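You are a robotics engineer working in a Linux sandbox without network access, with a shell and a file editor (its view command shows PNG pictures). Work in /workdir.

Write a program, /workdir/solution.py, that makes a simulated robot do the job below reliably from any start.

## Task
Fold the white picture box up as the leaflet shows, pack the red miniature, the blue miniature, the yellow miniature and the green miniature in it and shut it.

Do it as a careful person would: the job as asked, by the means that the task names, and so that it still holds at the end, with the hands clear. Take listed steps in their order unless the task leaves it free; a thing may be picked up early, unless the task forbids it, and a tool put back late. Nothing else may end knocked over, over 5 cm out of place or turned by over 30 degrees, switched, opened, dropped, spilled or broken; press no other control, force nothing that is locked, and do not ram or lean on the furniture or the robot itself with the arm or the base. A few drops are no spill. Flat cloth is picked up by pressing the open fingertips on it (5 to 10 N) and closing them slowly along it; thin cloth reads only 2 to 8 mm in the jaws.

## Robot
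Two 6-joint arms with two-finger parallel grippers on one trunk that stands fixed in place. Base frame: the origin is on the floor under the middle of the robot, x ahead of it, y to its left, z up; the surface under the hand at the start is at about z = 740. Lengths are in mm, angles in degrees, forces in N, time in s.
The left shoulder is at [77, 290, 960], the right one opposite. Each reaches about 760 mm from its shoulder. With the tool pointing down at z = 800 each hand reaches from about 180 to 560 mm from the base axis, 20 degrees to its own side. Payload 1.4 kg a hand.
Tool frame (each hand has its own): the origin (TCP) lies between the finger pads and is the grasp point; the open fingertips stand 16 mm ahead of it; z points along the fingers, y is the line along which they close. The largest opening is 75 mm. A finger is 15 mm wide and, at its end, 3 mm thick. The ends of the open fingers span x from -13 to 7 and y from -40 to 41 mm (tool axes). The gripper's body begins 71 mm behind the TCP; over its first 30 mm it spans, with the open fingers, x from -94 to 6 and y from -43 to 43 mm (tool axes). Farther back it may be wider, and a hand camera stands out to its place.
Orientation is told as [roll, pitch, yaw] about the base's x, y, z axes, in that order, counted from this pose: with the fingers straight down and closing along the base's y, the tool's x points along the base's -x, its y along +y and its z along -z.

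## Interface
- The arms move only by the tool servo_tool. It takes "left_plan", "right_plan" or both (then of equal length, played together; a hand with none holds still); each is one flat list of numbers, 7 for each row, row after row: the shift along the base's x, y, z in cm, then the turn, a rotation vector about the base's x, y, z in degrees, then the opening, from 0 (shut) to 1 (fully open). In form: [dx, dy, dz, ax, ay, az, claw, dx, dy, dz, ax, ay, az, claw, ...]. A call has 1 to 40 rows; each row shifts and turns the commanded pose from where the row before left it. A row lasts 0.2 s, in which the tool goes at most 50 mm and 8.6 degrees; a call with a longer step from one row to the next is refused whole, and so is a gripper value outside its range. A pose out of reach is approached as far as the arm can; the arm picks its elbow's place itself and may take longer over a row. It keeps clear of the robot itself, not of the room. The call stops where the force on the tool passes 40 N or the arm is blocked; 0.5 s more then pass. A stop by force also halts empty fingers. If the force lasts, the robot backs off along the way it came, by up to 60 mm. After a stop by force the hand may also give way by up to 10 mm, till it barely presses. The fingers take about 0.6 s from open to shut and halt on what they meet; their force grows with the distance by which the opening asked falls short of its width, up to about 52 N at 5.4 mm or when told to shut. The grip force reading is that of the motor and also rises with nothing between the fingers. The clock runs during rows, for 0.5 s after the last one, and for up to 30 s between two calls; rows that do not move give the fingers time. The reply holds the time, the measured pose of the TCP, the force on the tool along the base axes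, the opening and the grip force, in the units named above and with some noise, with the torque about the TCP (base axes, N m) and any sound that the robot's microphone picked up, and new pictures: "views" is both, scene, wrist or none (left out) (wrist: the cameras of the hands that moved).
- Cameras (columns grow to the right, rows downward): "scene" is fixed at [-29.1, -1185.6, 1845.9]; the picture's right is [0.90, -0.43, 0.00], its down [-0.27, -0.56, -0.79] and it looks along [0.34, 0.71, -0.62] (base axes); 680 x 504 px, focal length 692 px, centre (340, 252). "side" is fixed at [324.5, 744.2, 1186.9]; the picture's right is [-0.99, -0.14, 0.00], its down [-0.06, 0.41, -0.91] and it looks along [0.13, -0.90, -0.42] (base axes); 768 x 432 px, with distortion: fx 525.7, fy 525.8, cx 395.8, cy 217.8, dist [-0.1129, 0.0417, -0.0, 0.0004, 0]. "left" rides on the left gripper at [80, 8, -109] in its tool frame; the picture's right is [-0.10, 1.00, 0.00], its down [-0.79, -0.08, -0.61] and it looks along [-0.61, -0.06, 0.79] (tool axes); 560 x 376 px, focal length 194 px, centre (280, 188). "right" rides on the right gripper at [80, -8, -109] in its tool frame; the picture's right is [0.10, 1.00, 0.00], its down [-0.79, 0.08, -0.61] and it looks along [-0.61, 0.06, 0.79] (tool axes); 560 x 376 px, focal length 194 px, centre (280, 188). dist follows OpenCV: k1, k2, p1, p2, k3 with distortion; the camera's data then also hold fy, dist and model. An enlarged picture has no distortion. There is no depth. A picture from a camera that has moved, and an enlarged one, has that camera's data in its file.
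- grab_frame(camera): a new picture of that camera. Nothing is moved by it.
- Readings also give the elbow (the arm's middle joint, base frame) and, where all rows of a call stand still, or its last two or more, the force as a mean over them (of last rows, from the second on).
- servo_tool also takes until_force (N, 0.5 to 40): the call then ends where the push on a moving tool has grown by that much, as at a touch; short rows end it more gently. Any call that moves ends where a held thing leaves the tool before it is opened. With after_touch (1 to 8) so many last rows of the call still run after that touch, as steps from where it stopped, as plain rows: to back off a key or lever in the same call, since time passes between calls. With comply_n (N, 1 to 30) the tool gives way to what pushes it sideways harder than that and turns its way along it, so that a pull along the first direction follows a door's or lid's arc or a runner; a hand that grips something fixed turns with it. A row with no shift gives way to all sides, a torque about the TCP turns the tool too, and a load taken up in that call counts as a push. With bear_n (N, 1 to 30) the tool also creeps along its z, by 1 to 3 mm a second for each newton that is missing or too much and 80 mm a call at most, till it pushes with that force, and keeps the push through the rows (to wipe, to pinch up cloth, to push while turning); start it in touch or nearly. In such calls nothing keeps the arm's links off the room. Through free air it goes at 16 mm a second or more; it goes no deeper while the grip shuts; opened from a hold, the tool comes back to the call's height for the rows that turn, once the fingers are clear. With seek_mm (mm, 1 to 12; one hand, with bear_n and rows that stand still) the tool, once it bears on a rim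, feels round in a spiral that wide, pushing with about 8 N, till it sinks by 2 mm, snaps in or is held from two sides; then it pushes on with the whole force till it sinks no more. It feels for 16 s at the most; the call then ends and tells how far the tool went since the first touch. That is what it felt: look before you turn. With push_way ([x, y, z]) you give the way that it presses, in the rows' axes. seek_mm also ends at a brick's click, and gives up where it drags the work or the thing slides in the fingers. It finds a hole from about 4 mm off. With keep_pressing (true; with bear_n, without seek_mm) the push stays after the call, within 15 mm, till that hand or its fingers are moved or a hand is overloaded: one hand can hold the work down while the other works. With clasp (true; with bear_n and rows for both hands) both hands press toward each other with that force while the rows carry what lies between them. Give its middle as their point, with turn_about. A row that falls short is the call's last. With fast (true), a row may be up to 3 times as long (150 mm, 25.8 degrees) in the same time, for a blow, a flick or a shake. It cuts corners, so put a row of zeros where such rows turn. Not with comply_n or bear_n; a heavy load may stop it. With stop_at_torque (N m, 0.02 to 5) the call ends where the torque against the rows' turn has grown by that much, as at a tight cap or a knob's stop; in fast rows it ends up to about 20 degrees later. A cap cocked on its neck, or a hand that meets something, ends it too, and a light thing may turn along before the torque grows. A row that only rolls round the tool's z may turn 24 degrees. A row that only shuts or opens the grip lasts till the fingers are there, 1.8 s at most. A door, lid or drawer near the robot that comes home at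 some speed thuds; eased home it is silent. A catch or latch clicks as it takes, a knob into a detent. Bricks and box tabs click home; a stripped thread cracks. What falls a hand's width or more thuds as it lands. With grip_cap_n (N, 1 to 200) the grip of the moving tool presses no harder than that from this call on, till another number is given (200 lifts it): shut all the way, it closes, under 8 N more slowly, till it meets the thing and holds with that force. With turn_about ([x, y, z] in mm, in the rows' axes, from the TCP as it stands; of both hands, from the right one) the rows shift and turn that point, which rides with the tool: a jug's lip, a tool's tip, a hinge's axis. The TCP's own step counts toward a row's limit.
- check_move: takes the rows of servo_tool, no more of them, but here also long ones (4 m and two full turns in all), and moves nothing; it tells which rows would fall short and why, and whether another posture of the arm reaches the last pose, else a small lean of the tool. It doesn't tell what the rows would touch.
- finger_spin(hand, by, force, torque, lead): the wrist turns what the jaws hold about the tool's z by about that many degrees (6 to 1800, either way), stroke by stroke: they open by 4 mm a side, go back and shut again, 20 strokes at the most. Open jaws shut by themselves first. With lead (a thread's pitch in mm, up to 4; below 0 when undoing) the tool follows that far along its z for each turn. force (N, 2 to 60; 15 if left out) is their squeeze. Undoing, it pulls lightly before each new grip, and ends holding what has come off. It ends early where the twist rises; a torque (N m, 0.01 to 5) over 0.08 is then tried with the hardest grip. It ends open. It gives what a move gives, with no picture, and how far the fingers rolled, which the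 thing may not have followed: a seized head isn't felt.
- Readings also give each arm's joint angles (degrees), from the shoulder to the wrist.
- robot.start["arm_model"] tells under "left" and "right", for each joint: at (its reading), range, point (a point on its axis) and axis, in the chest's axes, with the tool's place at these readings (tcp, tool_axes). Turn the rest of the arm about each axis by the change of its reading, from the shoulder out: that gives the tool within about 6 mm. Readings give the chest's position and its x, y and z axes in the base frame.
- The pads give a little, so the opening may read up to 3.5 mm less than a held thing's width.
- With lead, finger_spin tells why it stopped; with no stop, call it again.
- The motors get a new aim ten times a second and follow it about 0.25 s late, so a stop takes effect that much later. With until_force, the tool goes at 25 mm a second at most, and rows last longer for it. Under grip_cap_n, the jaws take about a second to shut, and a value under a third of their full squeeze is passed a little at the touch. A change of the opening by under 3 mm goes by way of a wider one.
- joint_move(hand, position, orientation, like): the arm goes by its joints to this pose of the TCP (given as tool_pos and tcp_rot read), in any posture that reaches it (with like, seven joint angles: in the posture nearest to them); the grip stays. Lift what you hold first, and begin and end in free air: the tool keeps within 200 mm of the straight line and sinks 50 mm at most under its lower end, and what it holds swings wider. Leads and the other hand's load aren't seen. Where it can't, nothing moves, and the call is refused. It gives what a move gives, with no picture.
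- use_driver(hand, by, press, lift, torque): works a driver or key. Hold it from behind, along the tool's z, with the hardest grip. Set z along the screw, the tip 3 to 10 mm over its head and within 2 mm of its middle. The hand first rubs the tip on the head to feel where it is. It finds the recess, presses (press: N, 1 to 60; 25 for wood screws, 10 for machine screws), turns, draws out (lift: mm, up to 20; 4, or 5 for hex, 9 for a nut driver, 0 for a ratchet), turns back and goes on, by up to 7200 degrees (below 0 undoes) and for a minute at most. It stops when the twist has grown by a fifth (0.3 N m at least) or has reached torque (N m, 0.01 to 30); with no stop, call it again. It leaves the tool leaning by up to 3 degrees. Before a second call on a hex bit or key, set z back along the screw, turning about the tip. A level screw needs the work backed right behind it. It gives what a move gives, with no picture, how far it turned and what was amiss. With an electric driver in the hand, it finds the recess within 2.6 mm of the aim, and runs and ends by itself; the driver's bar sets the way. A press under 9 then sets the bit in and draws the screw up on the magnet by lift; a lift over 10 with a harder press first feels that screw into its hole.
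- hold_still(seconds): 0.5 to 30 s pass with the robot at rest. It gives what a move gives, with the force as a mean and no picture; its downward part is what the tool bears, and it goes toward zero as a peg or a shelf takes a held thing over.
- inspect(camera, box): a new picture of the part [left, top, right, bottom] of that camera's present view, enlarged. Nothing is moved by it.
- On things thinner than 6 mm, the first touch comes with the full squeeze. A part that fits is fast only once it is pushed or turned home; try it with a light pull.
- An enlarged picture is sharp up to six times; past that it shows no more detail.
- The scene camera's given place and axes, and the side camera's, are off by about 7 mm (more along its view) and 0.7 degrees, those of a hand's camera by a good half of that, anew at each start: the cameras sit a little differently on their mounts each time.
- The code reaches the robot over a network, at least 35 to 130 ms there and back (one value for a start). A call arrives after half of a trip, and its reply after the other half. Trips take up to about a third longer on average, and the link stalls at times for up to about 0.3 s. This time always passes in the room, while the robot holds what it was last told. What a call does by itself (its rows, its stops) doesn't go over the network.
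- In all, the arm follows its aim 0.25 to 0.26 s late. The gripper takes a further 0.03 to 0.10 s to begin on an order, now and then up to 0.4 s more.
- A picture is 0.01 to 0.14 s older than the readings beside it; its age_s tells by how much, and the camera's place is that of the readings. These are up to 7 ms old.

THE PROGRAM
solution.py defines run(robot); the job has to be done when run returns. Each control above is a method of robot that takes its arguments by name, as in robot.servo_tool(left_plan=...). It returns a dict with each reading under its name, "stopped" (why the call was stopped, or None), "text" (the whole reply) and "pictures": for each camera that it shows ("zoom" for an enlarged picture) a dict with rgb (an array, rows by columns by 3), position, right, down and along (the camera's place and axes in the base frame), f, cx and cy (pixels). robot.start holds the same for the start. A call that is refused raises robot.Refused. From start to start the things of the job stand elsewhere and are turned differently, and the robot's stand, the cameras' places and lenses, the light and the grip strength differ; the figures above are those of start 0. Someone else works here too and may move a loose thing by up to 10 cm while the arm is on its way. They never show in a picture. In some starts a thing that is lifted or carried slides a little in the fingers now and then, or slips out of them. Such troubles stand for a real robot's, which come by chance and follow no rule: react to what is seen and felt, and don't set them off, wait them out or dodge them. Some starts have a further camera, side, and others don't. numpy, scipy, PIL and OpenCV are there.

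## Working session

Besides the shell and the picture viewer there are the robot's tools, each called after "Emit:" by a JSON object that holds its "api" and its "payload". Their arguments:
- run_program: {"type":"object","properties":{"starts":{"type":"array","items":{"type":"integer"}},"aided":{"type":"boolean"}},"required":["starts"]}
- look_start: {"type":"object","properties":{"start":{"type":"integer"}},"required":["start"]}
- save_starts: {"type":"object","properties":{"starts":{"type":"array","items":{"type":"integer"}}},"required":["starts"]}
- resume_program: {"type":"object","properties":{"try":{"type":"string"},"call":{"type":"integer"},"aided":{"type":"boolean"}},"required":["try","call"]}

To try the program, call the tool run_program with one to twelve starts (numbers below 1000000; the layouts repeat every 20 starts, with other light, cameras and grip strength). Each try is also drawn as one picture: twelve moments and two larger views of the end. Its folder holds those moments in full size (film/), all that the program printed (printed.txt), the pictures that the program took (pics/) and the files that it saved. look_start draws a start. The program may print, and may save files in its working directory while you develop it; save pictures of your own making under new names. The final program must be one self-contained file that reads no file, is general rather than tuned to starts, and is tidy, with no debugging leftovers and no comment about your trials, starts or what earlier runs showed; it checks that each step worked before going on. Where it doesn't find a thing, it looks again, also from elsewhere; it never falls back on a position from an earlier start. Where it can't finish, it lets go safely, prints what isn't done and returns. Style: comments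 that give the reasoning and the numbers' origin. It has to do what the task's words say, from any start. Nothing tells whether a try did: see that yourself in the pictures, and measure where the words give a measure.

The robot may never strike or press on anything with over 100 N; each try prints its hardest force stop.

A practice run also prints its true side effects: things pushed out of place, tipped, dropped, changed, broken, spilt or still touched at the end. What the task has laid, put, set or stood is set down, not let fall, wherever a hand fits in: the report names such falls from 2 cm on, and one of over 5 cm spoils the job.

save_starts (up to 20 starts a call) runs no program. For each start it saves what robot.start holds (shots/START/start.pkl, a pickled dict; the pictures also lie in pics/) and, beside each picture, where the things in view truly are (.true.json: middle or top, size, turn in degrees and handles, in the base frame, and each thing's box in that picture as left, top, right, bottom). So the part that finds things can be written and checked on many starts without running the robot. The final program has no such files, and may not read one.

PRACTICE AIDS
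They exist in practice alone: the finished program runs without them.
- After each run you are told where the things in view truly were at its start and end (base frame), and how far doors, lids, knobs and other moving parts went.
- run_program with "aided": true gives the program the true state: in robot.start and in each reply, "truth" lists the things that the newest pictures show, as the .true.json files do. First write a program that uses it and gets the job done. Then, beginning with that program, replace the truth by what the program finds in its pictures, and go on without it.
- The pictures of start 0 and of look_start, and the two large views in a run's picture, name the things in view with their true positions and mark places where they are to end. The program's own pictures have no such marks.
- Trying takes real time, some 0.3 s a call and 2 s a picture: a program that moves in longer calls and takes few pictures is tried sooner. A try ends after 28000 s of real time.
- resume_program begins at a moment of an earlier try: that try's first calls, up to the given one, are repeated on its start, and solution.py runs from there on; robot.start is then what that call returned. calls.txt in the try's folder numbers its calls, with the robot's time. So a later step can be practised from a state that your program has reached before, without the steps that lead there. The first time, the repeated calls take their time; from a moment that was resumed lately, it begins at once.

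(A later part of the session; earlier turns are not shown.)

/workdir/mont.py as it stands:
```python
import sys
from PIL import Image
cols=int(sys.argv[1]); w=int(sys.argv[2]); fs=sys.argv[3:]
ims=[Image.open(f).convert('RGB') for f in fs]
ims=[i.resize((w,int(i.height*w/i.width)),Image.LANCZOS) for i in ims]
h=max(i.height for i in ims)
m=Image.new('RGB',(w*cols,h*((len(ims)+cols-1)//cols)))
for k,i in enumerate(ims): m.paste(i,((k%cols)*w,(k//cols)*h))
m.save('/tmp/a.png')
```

View /workdir/runs/075_start47/film.png

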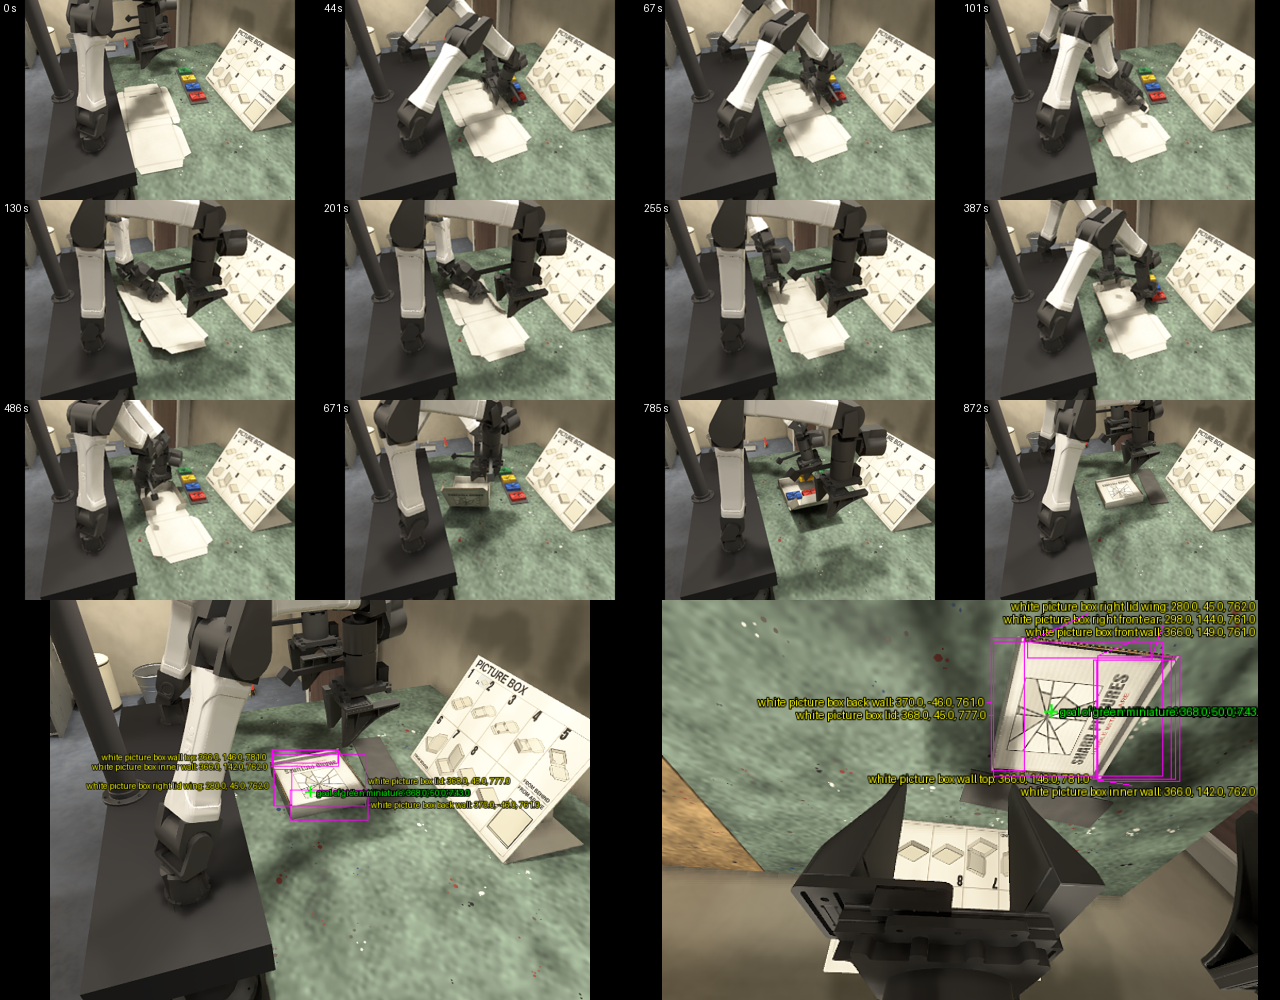

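```bash
cd /workdir; for s in 40 41 42 43 44 45 46 47 48 49 50 51; do echo -n "$s "; grep -E "^steep|^== (locate|end)" runs/075_start$s/log.txt | tr '\n' ' '; echo; done; for s in 47 48 50 43 45 51; do echo "--$s"; W=150 ./lg $s "== fold_front" "TROUBLE|== raise" | sed 's/ear+/e+/;s/ear-/e-/;s/side/s/g;s/front=/f/;s/top=/t/;s/inner=/i/' | head -16; done
```

```text
40 steep 33 == locate #0 08:19:27 t=0 == end #162 08:25:20 
41 steep 20 == locate #0 08:19:55 t=0 == end #137 08:26:16 
42 steep 20 == locate #0 08:19:28 t=0 == end #434 08:42:07 
43 steep 33 == locate #0 08:19:55 t=0 == end #595 08:45:29 
44 steep 33 == locate #0 08:20:24 t=0 == end #473 08:43:45 
45 steep 20 == locate #0 08:20:23 t=0 == end #293 08:33:45 
46 steep 20 == locate #0 08:19:53 t=0 == end #421 08:41:32 
47 steep 20 == locate #0 08:20:23 t=0 == end #424 08:42:21 
48 steep 20 == locate #0 08:19:30 t=0 == end #399 08:41:27 
49 steep 20 == locate #0 08:20:26 t=0 == end #519 08:38:38 
50 steep 33 == locate #0 08:19:28 t=0 == end #474 08:43:44 
51 steep 20 == locate #0 08:19:57 t=0 == end #409 08:39:06 
--47
== fold_front #206 08:30:06 t=417
v045 #215 r 0.93 (360 2 0) off(2 -7 -1) f6 
 f91 t62 i10 e+=100 e-=90 s+=81 s-=92 o17.8 g0 e (4 0 -2) F (1 -3 4)
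 f90 t70 i22 e+=100 e-=90 s+=84 s-=92 o17.8 g0 e (5 4 -1) F (2 -2 21)
 f88 t77 i16 e+=99 e-=90 s+=86 s-=92 o17.8 g0 e (4 5 -1) F (1 -1 21)
 f88 t98 i34 e+=90 e-=89 s+=90 s-=90 o40.9 g1 e (2 9 -19) F (2 -4 4)
 f88 t98 i55 e+=90 e-=90 s+=90 s-=90 o26.8 g3 e (0 -0 0) F (1 -1 2)
 f90 t76 i104 e+=90 e-=90 s+=88 s-=88 o8.8 g30 e (6 -7 -3) F (-3 2 10)
v046 #256 l 0.83 (365 -2 -0) t76 i102 f89 s-=88 s+=88 
 >> 257 heard: click, click
 f90 t90 i89 s+=89 o0.0 g41 e (0 -1 -5) F (1 -1 25)
== raise_lid #259 08:32:06 t=508
--48
== fold_front #177 08:28:36 t=373
v039 #186 r 0.90 (359 0 -0) f6 
 f91 t56 i9 e+=100 e-=90 s+=80 s-=92 o17.7 g0 e (-3 -2 -0) F (4 0 2)
 f90 t69 i21 e+=99 e-=90 s+=84 s-=92 o17.7 g0 e (-1 1 -3) F (2 -4 19)
 f88 t78 i14 e+=98 e-=90 s+=86 s-=88 o17.9 g0 e (-1 2 -3) F (1 -3 19)
 f87 t98 i32 e+=90 e-=90 s+=90 s-=90 o42.4 g1 e (0 4 -16) F (3 -4 4)
 f88 t95 i50 e+=89 e-=89 s+=90 s-=90 o27.6 g1 e (-0 -0 -0) F (1 -1 1)
 f90 t79 i102 e+=90 e-=90 s+=88 s-=88 o9.1 g21 e (2 -6 -4) F (-3 2 10)
v040 #238 l 0.91 (368 -9 -1) t78 i100 f89 s-=88 s+=88 
 >> 239 heard: click, click
 f90 t90 i89 s+=89 o0.0 g41 e (-3 -2 -6) F (-2 2 25)
== raise_lid #241 08:31:00 t=476
--50
== fold_front #251 08:31:01 t=483
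v049 #257 l 0.90 (369 -5 0) e+=82 
v052 #266 r 0.84 (362 -7 0) f6 
 f91 t60 i13 e+=101 e-=90 s+=81 s-=92 o17.5 g0 e (1 -0 -2) F (3 -4 4)
 f90 t70 i22 e+=100 e-=90 s+=84 s-=92 o17.5 g0 e (1 3 -1) F (1 -3 20)
 f88 t80 i16 e+=99 e-=90 s+=87 s-=88 o17.5 g0 e (1 4 -3) F (0 -2 19)
 f88 t97 i35 e+=90 e-=90 s+=90 s-=90 o41.8 g1 e (1 5 -15) F (3 -3 4)
 f88 t97 i49 e+=89 e-=89 s+=90 s-=90 o29.3 g5 e (-1 12 -15) F (-4 2 3)
 >> 302 heard: click, click
 f90 t80 i100 e+=90 e-=90 s+=88 s-=88 o8.7 g24 e (4 -5 -5) F (-2 1 9)
v053 #310 l 0.89 (367 -14 -0) t80 i99 f89 e+=90 s-=88 s+=88 
 f90 t90 i89 s+=89 o0.0 g43 e (-3 1 -5) F (-0 2 27)
== raise_lid #313 08:33:25 t=590
--43
== fold_front #214 08:29:46 t=422
v043 #218 lr 0.88 (369 -3 -0) off(3 14 3) 
v044 #223 r 0.83 (371 -8 -3) off(1 20 4) f5 
 >> 244 left hand OOR: row 1 (row 1: the arm would meet the other arm; short by 6.0 mm and 3.0 degrees)
 >> 245 left hand OOR: row 1 (row 1: the arm would meet the other arm; short by 8.0 mm and 1.0 degrees)
 >> 246 left hand OOR: row 1 (row 1: the arm would meet the other arm; short by 8.0 mm and 1.0 degrees)
 >> 247 left hand OOR: row 1 (row 1: the arm would meet the other arm; short by 7.0 mm and 1.0 degrees)
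 f91 t53 i10 e+=100 e-=91 s+=78 s-=92 o17.5 g0 e (-2 -6 -2) F (-5 4 2)
 f81 t66 i19 e+=87 e-=91 s+=81 s-=92 o17.9 g2 e (-2 6 2) F (2 -5 10)
 f80 t70 i19 e+=88 e-=91 s+=82 s-=82 o17.9 g2 e (-3 7 1) F (2 -3 9)
 f48 t42 i8 e+=87 e-=91 s+=82 s-=81 o41.4 g0 e (-14 43 -2) F (0 -0 3)
 f54 t41 i8 e+=87 e-=91 s+=82 s-=81 o27.4 g0 e (-15 35 -3) F (-4 2 1)
 f52 t40 i8 e+=87 e-=91 s+=82 s-=81 o6.1 g0 e (-12 28 -2) F (-3 3 2)
v045 #280 l 0.47/0.49/0.50 (377 -3 -5) off(5 47 3) i8 t40 f52 s-=81 s+=82 ERR inner+95 top+37 front+37
TROUBLE #280 Trouble('the box is not to be seen') ['fold_front', 'seat', 'sight', 'look']
--45
== fold_front #194 08:29:34 t=389
v043 #203 r 0.88 (351 -5 -1) f6 
 f91 t59 i13 e+=101 e-=91 s+=80 s-=92 o18.0 g0 e (-1 -0 -1) F (1 -3 4)
 f90 t70 i21 e+=99 e-=91 s+=84 s-=92 o18.0 g0 e (-2 2 -2) F (2 -3 20)
 f88 t78 i15 e+=98 e-=91 s+=86 s-=87 o18.0 g0 e (-2 2 -3) F (1 -2 19)
 >> 223 left hand OOR: row 4 (row 4: the arm would meet the other arm; short by 4.0 mm and 2.0 degrees)
 f41 t44 i10 e+=87 e-=91 s+=84 s-=82 o41.8 g0 e (-5 -1 -27) F (-0 0 3)
 f60 t44 i10 e+=87 e-=90 s+=84 s-=82 o27.0 g1 e (-4 -3 -21) F (-3 5 6)
 f82 t15 i5 e+=88 e-=91 s+=82 s-=81 o6.1 g5 e (1 0 -9) F (-4 3 8)
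v044 #245 l 0.29/0.38/0.40 (357 -9 -6) off(77 37 48) i16 t48 f22 ERR inner+87 top+29 front+68 s-+7 s++6
TROUBLE #245 Trouble('the box is not to be seen') ['fold_front', 'seat', 'sight', 'look']
--51
== fold_front #186 08:28:42 t=369
v042 #190 lr 0.89 (360 -2 -1) off(-9 17 3) 
v043 #195 r 0.84 (360 -3 -1) f6 
 f89 t65 i9 e+=93 e-=90 s+=85 s-=92 o17.9 g1 e (1 -1 -2) F (-3 2 3)
 f89 t75 i16 e+=95 e-=90 s+=86 s-=92 o17.9 g0 e (-1 -1 -4) F (2 -3 17)
 f87 t80 i13 e+=93 e-=90 s+=87 s-=92 o17.9 g0 e (-1 0 -4) F (1 -1 17)
 >> 217 left hand OOR: row 3 (row 3: the arm would meet the other arm; short by 7.0 mm and 2.0 degrees)
 f40 t48 i7 e+=87 e-=85 s+=88 s-=83 o41.9 g0 e (-11 2 -30) F (0 -1 5)
 f58 t48 i7 e+=87 e-=85 s+=88 s-=83 o26.9 g0 e (-9 -1 -24) F (1 2 8)
 f81 t19 i2 e+=88 e-=88 s+=87 s-=82 o6.5 g5 e (-1 -1 -10) F (-4 4 7)
v044 #238 l 0.74 (363 -5 0) off(-9 23 4) i4 t34 f52 ERR inner+99 top+43 front+40
 f46 t34 i4 s+=87 o0.0 g37 e (-28 -8 -44) F (1 -0 9)
v045 #243 l 0.74 (366 -3 -0) off(-7 17 5) f46 ERR inner+99 top+43 front+47
 f44 t34 i4 s+=87 o0.0 g38 e (-24 -6 -45) F (-2 2 13)
v046 #248 l 0.75 (364 -2 -1) ERR inner+99 top+43 front+47
 f44 t34 i4 s+=87 o0.0 g38 e (-28 -4 -42) F (-2 1 7)
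```

```bash
cd /workdir; sq(){ sed 's/ear+/e+/g;s/ear-/e-/g;s/side/s/g;s/front=/f/;s/top=/t/;s/inner=/i/;s/F([-0-9 ]*)//g;s/ (the readings.*//;s/the force on the tool passed its limit at/STOP/'; }; echo 40; W=210 ./lg 40 "side.=8" "TROUBLE" | sq | head -14;  for s in 41 49; do echo $s; W=230 ./lg $s "== fold_far" "TROUBLE" | sq | tail -n +2 | head -16; done; echo 46;  W=230 ./lg 46 "== fold_far" "TROUBLE" | sq | tail -n +2 | head -34
```

```text
40
 s+=83 o29.4 g12 e (2 -0 1) F (-2 -0 15)
v019 #109 l 0.85 (337 4 2) s+=45 
 s+=140 o3.4 g52 e (-7 4 -1) F (-3 0 18)
v021 #125 l 0.94 (331 4 1) s+=83 
== fold_near_s #125 08:24:02 t=206
v032 #158 l 0.86 (351 0 -2) ERR top+5 flap-5
v033 #161 l 0.88 (351 1 -1) ERR top+5
TROUBLE #161 Trouble('the blank does not slide into place') ['fold_near_s', 'crease', 'slide']
41
   r51/g1 r49/g2 r47/g2 r45/g3 r44/g3 r43/g6 r42/g6 r41/g6 r40/g8 l38/g1 l37/g4 l36/g11 l35/g8 l35/g11 l35/g11 l31/g3 l31/g10 l29/g2v014 #54 l 0.97 (344 6 2) 
   r50/g3 r49/g4 r47/g2 r45/g2 r44/g4 r43/g6 r42/g6 r41/g10 l39/g9 l39/g8 l38/g14 r38/g6 r37/g12 r37/g17 s+=18 o37.8 g10 e (-6 4 -5) F (3 0 21)
 s+=59 o34.2 g14 e (-3 2 -0) F (-5 2 18)
v017 #89 l 0.93 (345 7 2) s+=30 
 s+=148 o2.0 g48 e (3 -7 10) F (-1 -0 13)
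 >> 104 row 2L: STOP 40 N
v019 #105 l 0.75 (358 -0 4) off(2 4 0) s+=98 e+=-13 heel+=-14 ERR s+-76 e++14 heel++15
v021 #110 lr 0.27/0.35/0.33 (356 1 3) off(143 -27 -0) ERR s+-75 lid+111 heel++15 e++13 back+65
TROUBLE #110 Trouble('the box is not to be seen') ['fold_far_s', 'crease', 'slide', 'drag']
49
v009 #17 lr 0.94 (292 8 -1) off(-11 2 1) 
   r49/g0 r47/g0 r45/g0 r43/g0 r41/g0 r39/g0 r37/g0 r35/g0 r32/g0v014 #43 l 0.96 (338 -2 1) 
   r51/g1 r50/g2 r48/g4 r47/g7 r47/g7 r46/g8 r45/g11 l36/g0 l33/g1 l32/g3 l30/g4 l29/g3 l27/g2 l26/g2 l24/g2 l22/g3v017 #69 l 0.97 (338 -4 2) 
   r51/g0 r49/g1 r48/g3 r47/g7 r46/g8 r46/g12 l40/g1 l38/g0 l36/g0 l33/g0 l31/g0 l29/g0 l27/g1 l25/g2 l23/g1v020 #94 l 0.97 (340 -4 2) 
   r50/g0 r48/g2 r47/g4 r46/g7 r46/g7 r45/g10 l38/g2 l36/g0 l33/g0 l31/g2 l29/g2 l28/g2 l25/g2 l23/g0 l21/g1v023 #119 l 0.96 (339 -7 2) 
   r49/g0 r46/g0 r43/g0 r41/g0 r39/g0 r37/g0 r35/g1 r35/g14 l42/g6 l41/g7 l41/g6 l39/g7 l36/g3 l35/g3 l33/g0 l30/g0 l29/g0v026 #146 l 0.97 (336 -6 1) 
   r50/g0 r48/g0 r46/g0 r44/g0 r42/g0 r40/g0 r38/g0 r36/g0 r34/g0v029 #165 l 0.97 (335 -4 1) 
   r49/g0 r46/g0 r43/g0 r41/g0 r39/g0 r36/g0 r34/g0 r32/g1 r30/g1v032 #184 l 0.97 (334 -4 0) 
 >> 189 row 10R: STOP 40 N
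  v035 #192 l 0.97 (333 -4 1) 
   r49/g0 r47/g0 r44/g0 r42/g0 r39/g0 r37/g0 r34/g0 r32/g2 r31/g2v038 #211 l 0.97 (333 -3 1) 
   r52/g12 l40/g10 l39/g16 r40/g4 r39/g13 s+=19 o38.7 g12 e (-5 4 -4) F (2 2 29)
 s+=59 o34.6 g17 e (1 0 -4) F (-3 2 18)
v041 #237 l 0.92 (329 -2 2) s+=29 
 s+=14 o0.0 g39 e (-3 -4 -4) F (1 -0 11)
v043 #253 l 0.90 (334 -6 1) s+=14 
46
v009 #17 lr 0.93 (378 -21 -2) off(-11 6 2) 
   r52/g4 r50/g4 r48/g6 r48/g8 r47/g8 r46/g10 l39/g0 l37/g0 l36/g6 l36/g10 l35/g15 r40/g12 r38/g15v014 #49 l 0.97 (340 -1 -1) 
   r51/g3 r49/g2 r48/g6 r47/g9 l39/g5 l39/g10 l38/g14 r39/g7 r39/g15 s+=19 o37.6 g10 e (-7 0 -7) F (4 -0 19)
 s+=60 o34.5 g11 e (-5 0 -1) F (-3 -0 14)
v017 #79 l 0.92 (340 -1 -1) s+=30 
 s+=12 o0.0 g45 e (-3 -2 -1) F (-1 1 12)
v019 #95 l 0.90 (320 -7 2) off(-1 5 1) s+=24 ERR s++7
v021 #99 lr 0.96 (312 -6 2) off(-9 6 1) 
 s+=146 o2.1 g59 e (-0 -5 1) F (0 0 14)
v025 #122 l 0.87 (343 -7 1) s+=87 e+=-13 heel+=-13 ERR e++13 heel++13
== fold_near_s #122 08:24:27 t=207
v026 #125 l 0.88 (342 -8 1) ERR e++13 heel++14
v027 #128 l 0.86 (362 3 -0) ERR e++11 heel++14
v028 #131 r 0.90 (360 2 -0) ERR e++11
v029 #134 l 0.88 (359 1 -0) ERR e++9
 s-=52 s+=72 o2.0 g59 e (4 -1 3) F (5 -5 -1)
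v030 #141 l 0.88 (360 5 -0) s-=24 back=5 ERR e++11
v031 #144 l 0.89 (357 5 -0) ERR s+-5 e++11
 s-=139 o2.3 g29 e (18 -4 10) F (1 2 15)
v032 #157 l 0.89 (361 2 -0) s-=83 ERR e++11
== fold_ears #157 08:26:39 t=287
v033 #160 r 0.79 (360 2 -0) ERR heel++16 s+-72
v034 #164 l 0.29/0.57/0.58 (370 6 -2) off(1 12 0) ERR e++11 heel++16 s+-71
v035 #172 l 0.64/0.64/0.64 (373 5 -1) ERR e++43 heel++16 s+-71
v036 #175 l 0.66/0.66/0.66 (372 4 -0) ERR back-5 e++46 heel++16 s+-71
v037 #183 l 0.71/0.71/0.70 (373 5 -0) ERR back-7 e++72 heel++16 s+-70 front+6
v038 #186 l 0.71/0.71/0.72 (371 4 -0) ERR back-8 e++71 heel++16 front+7
v039 #194 l 0.71/0.71/0.70 (371 5 -0) ERR back-10 e++71 heel++16 front+6 s+-69
v040 #197 l 0.69/0.69/0.69 (372 4 -0) ERR back-12 e++70 heel++16 front+6
v041 #205 l 0.72/0.72/0.72 (372 5 -0) ERR back-13 e++74 heel++16 s+-68 front+7
TROUBLE #205 Trouble('the e+ stands at 64 degrees') ['fold_ears', 'tuck', 'check']
```

```bash
cd /workdir; sq(){ sed 's/ear+/e+/g;s/ear-/e-/g;s/side/s/g;s/front=/f/;s/top=/t/;s/inner=/i/;s/F([-0-9 ]*)//g;s/ (the readings.*//;s/the force on the tool passed its limit at/STOP/'; }; for s in 42 44 47 48 50; do echo $s;  W=150 ./lg $s "== raise" "== fold_near_w" | sq | tail -n +2 |head -8; done; echo; W=150 ./lg 44 "== shut" | sq; W=150 ./lg 47 "== fold_near_w" "== pack"| sq
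```

```text
42
v050 #271 l 0.83 (362 -10 -2) t91 i88 
 back=4? lid=15 t91 o0.0 g36 e (-1 -3 -4) F (3 -3 -1)
 back=65 lid=37 t91 o0.0 g36 e (-2 3 -2) F (2 -2 -2)
 back=65? lid=46 flap=1 t91 o0.0 g36 e (-0 1 1) F (-3 -2 0)
== fold_near_wing #292 08:32:58 t=572
44
v053 #313 l 0.77 (362 2 -1) t90 i89 
 back=-1? lid=38 t90 o0.0 g42 e (1 1 0) F (3 -4 1)
 back=51 lid=57 t90 o0.0 g42 e (-3 3 -2) F (-2 -2 -1)
 back=51? lid=73 flap=1 t90 o0.0 g42 e (2 2 -3) F (-2 -2 -0)
== fold_near_wing #331 08:34:28 t=614
47
v047 #262 l 0.82 (366 -2 0) t90 i89 
 back=-0? lid=25 t90 o0.0 g40 e (0 -4 -3) F (3 -3 -1)
 back=60 lid=44 t90 o0.0 g40 e (-3 1 -2) F (3 -2 -2)
 back=60? lid=54 flap=-0 t90 o0.0 g40 e (0 -1 0) F (-3 -3 -0)
== fold_near_wing #283 08:33:22 t=557
48
v041 #244 l 0.76 (368 -7 -1) t90 i89 
 back=3? lid=18 t90 o0.0 g42 e (-1 -2 -1) F (4 -2 0)
 back=64 lid=36 t90 o0.0 g42 e (-3 4 -1) F (2 -3 -3)
 back=64? lid=43 flap=0 t90 o0.0 g42 e (-2 2 0) F (-4 -2 0)
== fold_near_wing #265 08:32:18 t=526
50
v054 #316 l 0.83 (368 -13 -0) t90 i89 
 back=-0? lid=21 t91 o0.0 g41 e (-2 -1 -4) F (4 -4 -1)
 back=65 lid=36 t91 o0.0 g41 e (-5 3 -3) F (0 -2 -3)
 back=65? lid=43 flap=0 t91 o0.0 g41 e (-2 2 0) F (-3 -2 0)
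== fold_near_wing #337 08:34:56 t=639

 b(3 -2 2) b(2 -2 1) g(1 1 -2) g(-1 0 0) r(4 -0 0) r(1 1 7) y(1 2 -1) y(-0 1 2)== shut #444 08:41:59 t=874
v092 #451 lr 0.82 (377 2 0) i94 
v094 #456 lr 0.91 (378 3 0) lid=34 
 >> 459 row 2R: STOP 40 N
 back=10? lid=77 flap=66 wing+=86 wing-=87 o0.0 g0 e (0 0 0) F (0 -2 2)
 back=10? lid=77 flap=66 o33.5 g0 e (4 9 5) F (-4 1 1)
 >> 463 row 20R: STOP 41 N
 back=10? lid=76 flap=66 o0.0 g0 e (-0 0 0) F (1 -1 4)
 back=26 lid=62 flap=66? wing+=86? wing-=86 o0.0 g0 e (-9 -40 -44) F (-3 -4 9)
v096 #473 lr 0.58/0.57/0.69 (382 43 5) off(-1 -94 3) lid=39 ERR flap+23 lid+51
== end #473 08:43:45
== fold_near_wing #283 08:33:22 t=557
v056 #288 r 0.81 (346 66 -20) lid=26 
 back=60? lid=23 flap=-12 wing-=148 o2.2 g54 e (-0 2 0) F (1 2 -1)
v060 #301 lr 0.84 (344 66 -20) wing-=87 
TROUBLE #302 Unreachable('no posture for [365. 16. 986.]') ['fold_near_wing', 'fold_wing', 'check', 'overview']
== fold_far_wing #306 08:35:28 t=627
 back=33? lid=23 flap=-15 wing+=149 o2.2 g54 e (-2 -1 -2) F (4 0 1)
v066 #321 rl 0.83 (343 66 -20) ERR s-+6
== fold_flap #321 08:37:07 t=674
v068 #324 lr 0.76 (332 20 20) flap=-4 ERR s-+5
v069 #326 r 0.90 (332 20 20) ERR s-+5
 back=33? lid=25 flap=111 o2.0 g54 e (-0 -0 2) F (0 -1 4)
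v071 #334 rl 0.79 (332 20 20) flap=66 ERR s-+6 flap-5
== pack #334 08:38:26 t=713
```

```bash
cd /workdir; D=runs/075_start49; python3 mont.py 3 420 $D/v012.jpg $D/v013.jpg $D/v027.jpg $D/v028.jpg $D/v002.jpg $D/v003.jpg; grep -E "^v0(0|1[0-3]|2[78])|g\(" $D/log.txt | cut -c1-200; for s in 40 42 43 44 45 47 48 50 51; do echo -n "$s: "; ./lg $s "== fold_far" "== fold_ears" | grep -o -E "side[+-]=[0-9]+ o|^v[0-9]+ .* side[+-]=[0-9]+|F\([-0-9 ]*\) [lr]|STOP|limit" | sed -E 's/^v.* side.=([0-9]+)/[\1]/; s/side.=//; s/ o//; s/F.*/./' | tr '\n' ' '; echo; done
```

```text
v001 #3 lr 0.98 (297 9 -1) off(-6 3 1)  
v003 #6 lr 0.98 (298 7 -1)   
v005 #9 lr 0.98 (298 6 -1)   
v007 #13 lr 0.98 (304 11 -2) off(1 5 -0)  
 b(1 -1 -1) b(2 -2 -2) y(-0 -3 0) y(0 -3 -1) g(-1 -1 -1) g(-1 -2 1) r(-0 -1 -1) r(1 -2 1)== fold_far_side #13 08:20:48 t=16
v009 #17 lr 0.94 (292 8 -1) off(-11 2 1)  
v011 #24 lr 0.98 (338 -4 2)   
v013 #28 lr 0.97 (339 -4 2)   
v028 #150 lr 0.96 (336 -6 2)   
  at run if not s.attempt(getattr(s,step)): log('GAVE UP'); break
40: . . 18 58 [30] . 45 83 [45] 140 [83] 
42: limit . . 18 56 [29] 146 [87] 86 [70] 72 [86] 139 [83] 
43: . 16 57 [27] . 41 84 [47] 139 [83] 68 [25] . 39 68 [38] 135 [80] 
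44: . . 20 [12] . . 23 64 [34] 140 [84] 72 [23] . 36 78 [44] 136 [81] 
45: . . 19 59 [31] 140 [84] 70 [23] 138 [82] 
47: . 18 [11] . 18 57 [30] 12 [23] limit 141 [84] 74 [21] 139 [83] 
48: limit . 17 [8] . 19 59 [31] 141 [84] 71 [24] 139 [83] 
50: . . 18 [9] . 21 62 [32] . 43 84 [47] 139 [83] 70 [22] . 36 77 [43] 136 [81] 
51: . . 20 [26] 147 limit [89] 73 [25] 139 [83] 
```

View /tmp/a.png

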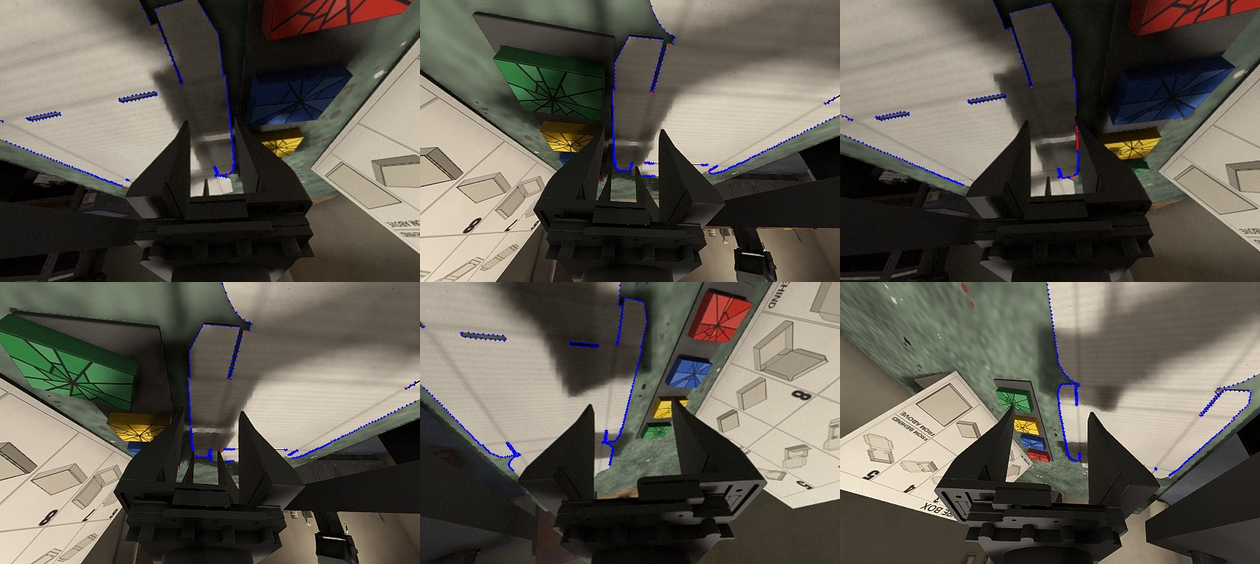

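```bash
cd /workdir; sq(){ sed 's/ear+/e+/g;s/ear-/e-/g;s/side/s/g;s/front=/f/;s/top=/t/;s/inner=/i/;s/F ([-0-9 ]*)//g;s/ (the readings.*//;s/the force on the tool passed its limit at/STOP/;s/(row [0-9]*: the arm would//'; }; W=140 ./lg 43 "TROUBLE #306" "TROUBLE #451" | sq | head -24; for s in 42 47 48 50; do grep -h -E "OOR|limit|ROUTE" runs/075_start$s/log.txt | sq | cut -c1-120; done;  W=200 ./lg 42 "== pack" | sq
```

```text
TROUBLE #306 Trouble('the tabs are not in their slots') ['fold_front']
v054 #310 lr 0.89 (364 -33 -3) ERR top-9
v055 #313 l 0.83 (361 -30 -2) ERR inner+7 top+5
v056 #316 l 0.86 (362 4 -0) e+=78 ERR e++9
v058 #320 lr 0.87 (358 4 -0) off(1 14 3) ERR e++7
v059 #324 r 0.85 (362 -1 -5) ERR e++6
 f82 t64 i14 e+=89 e-=89 s+=80 s-=92 o17.9 g0 e (-0 -1 -2) 
 f88 t77 i16 e+=97 e-=90 s+=86 s-=92 o17.9 g0 e (-1 -3 -4) 
 f87 t86 i13 e+=95 e-=89 s+=88 s-=88 o17.9 g0 e (-1 -2 -5) 
 >> 343 left hand OOR: row 4  meet the other arm; short by 6.0 mm and 3.0 degrees)
 f41 t49 i8 e+=87 e-=87 s+=83 s-=81 o41.8 g0 e (-7 -5 -29) 
 f61 t46 i8 e+=86 e-=87 s+=83 s-=81 o27.0 g1 e (-3 -13 -23) 
 f80 t18 i3 e+=88 e-=91 s+=82 s-=80 o6.8 g5 e (-3 -2 -10) 
v060 #365 l 0.67/0.66/0.64 (363 4 -5) off(2 25 2) t32 f52 e+=87 ERR inner+98 top+45 front+36
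 f6 t32 i5 s+=82 o0.0 g40 e (-22 -4 -43) 
v061 #371 l 0.70/0.70/0.69 (363 -5 -5) off(2 14 2) f20 ERR inner+98 top+45 front+70
 f20 t32 i5 s+=82 o0.0 g40 e (-20 -10 -44) 
v062 #376 l 0.75 (363 -6 -5) ERR inner+98 front+70 top+45
 f20 t32 i5 s+=82 o0.0 g40 e (-9 -7 -21) 
v064 #383 lr 0.79 (361 -11 -4) off(7 7 2) ERR inner+94 top-46 front+71
TROUBLE #383 Trouble('the tabs are not in their slots') ['fold_front']
v066 #387 lr 0.80 (361 -11 -4) ERR inner+93 top-35 front+70
v068 #391 lr 0.81 (358 -5 -3) off(4 13 3) ERR inner+109 top+40 front+67
v069 #396 r 0.72/0.68/0.72 (366 -12 -8) ERR front+66 top+74 inner+109
  >> 20 row 4 (right hand): STOP 40 N
  >> 31 right hand OOR: row 4  meet the robot's body; short by 4.0 mm and 1.0 degrees)
  >> 219 right hand OOR: row 10  meet the robot's body; short by 3.0 mm and 1.0 degrees)
  >> 104 row 4 (right hand): STOP 40 N
  >> 19 row 5 (left hand): STOP 40 N
== pack #343 08:38:04 t=729
v076 #346 lr 0.85 (401 121 -0) off(2 -10 -1) ERR top+5
v078 #351 lr 0.86 (401 119 -1) wing+=86 ERR top+6 inner+5
 r(0 -4 -3) r(-0 -5 -2) y(8 -3 -1) y(7 -3 1) b(4 -3 -1) b(3 -4 -6) g(11 -2 0) g(8 -0 0) PICK left 15 (575 154)
v079 #354 l 0.84 (399 118 -0) back=26 ERR top+6 inner+5
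 r(3 -5 -2)v080 #360 l 0.67/0.67/0.23 (399 119 -0) ERR inner+7
 r(0 0 -1) in hand (-0 0 0)
 o49.3 g30 e (-1 0 -1) 
 in box (36 -32 3) -1
 PICK left 9 (572 236)
v081 #367 l 0.92 (399 119 -1) ERR top+5 inner+7
 b(5 -6 -2)v082 #373 l 0.63/0.63/0.54 (399 120 -0) ERR inner+9
 b(0 1 -2) in hand (-3 0 0)
 o49.3 g31 e (-2 0 -1) 
 in box (-44 -30 3) -2
 PICK left 9 (570 319)
v083 #380 l 0.82 (399 120 -1) ERR inner+9
 y(9 -6 -2)v084 #386 l 0.64/0.64/0.38 (399 120 -0) ERR inner+8
 y(2 -0 -1) in hand (-1 0 0)
 o49.3 g31 e (-2 0 -2) 
 in box (36 33 3) 0
 PICK left 9 (567 401)
v085 #393 l 0.72 (400 120 -1) ERR inner+8
 g(11 -8 -3)v086 #398 l 0.72 (399 118 -0) ERR inner+8
 g(-2 0 -1) in hand (5 -1 -1)
 o49.0 g29 e (-0 1 7) 
 in box (-35 32 3) 0
v088 #406 lr 0.81 (399 117 -0) ERR inner+10
 r(1 -3 -5) r(-0 -4 -6) y(4 -1 -5) y(3 -1 -3) b(1 2 -2) b(-0 -0 -4) g(3 1 -5) g(1 -1 -3)== shut #406 08:40:41 t=834
v089 #409 l 0.78 (399 119 -0) ERR inner+10
v091 #413 lr 0.81 (377 41 -0) i92 ERR inner+8
v093 #418 lr 0.91 (377 43 -1) ERR inner+9
 back=91 lid=74 flap=66 wing+=86 wing-=86 o0.0 g36 e (-4 -2 -2) 
 back=88 lid=74 flap=94 o34.2 g0 e (-1 2 -2) 
 back=86 lid=91 flap=97 o0.0 g35 e (-3 -8 -9) 
 back=87 lid=95 flap=85 wing+=87 wing-=87 o0.0 g36 e (-4 -10 -8) 
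v095 #434 lr 0.97 (379 44 0) flap=85 back=87 lid=95 ERR inner+10
== end #434 08:42:07
```

```bash
cd /workdir; grep -E "^ *(342|343|344)[ :.]" runs/075_start43/calls.txt | cut -c1-200;  grep -E "^ *(222|223|224)[ :.]" runs/075_start45/calls.txt | cut -c1-200; grep -E "^ *(216|217|218)[ :.]" runs/075_start48/calls.txt | cut -c1-200; head -3 runs/075_start43/calls.txt | cut -c1-200
```

```text
342 634.2 s inspect
343 635.6 s servo_tool
344 637.4 s servo_tool
222 432.7 s inspect
223 434.1 s servo_tool
224 435.8 s servo_tool
216 428.5 s inspect
217 431.4 s servo_tool
218 433.2 s servo_tool
1 4.0 s servo_tool
2 4.0 s grab_frame
3 4.1 s grab_frame
```

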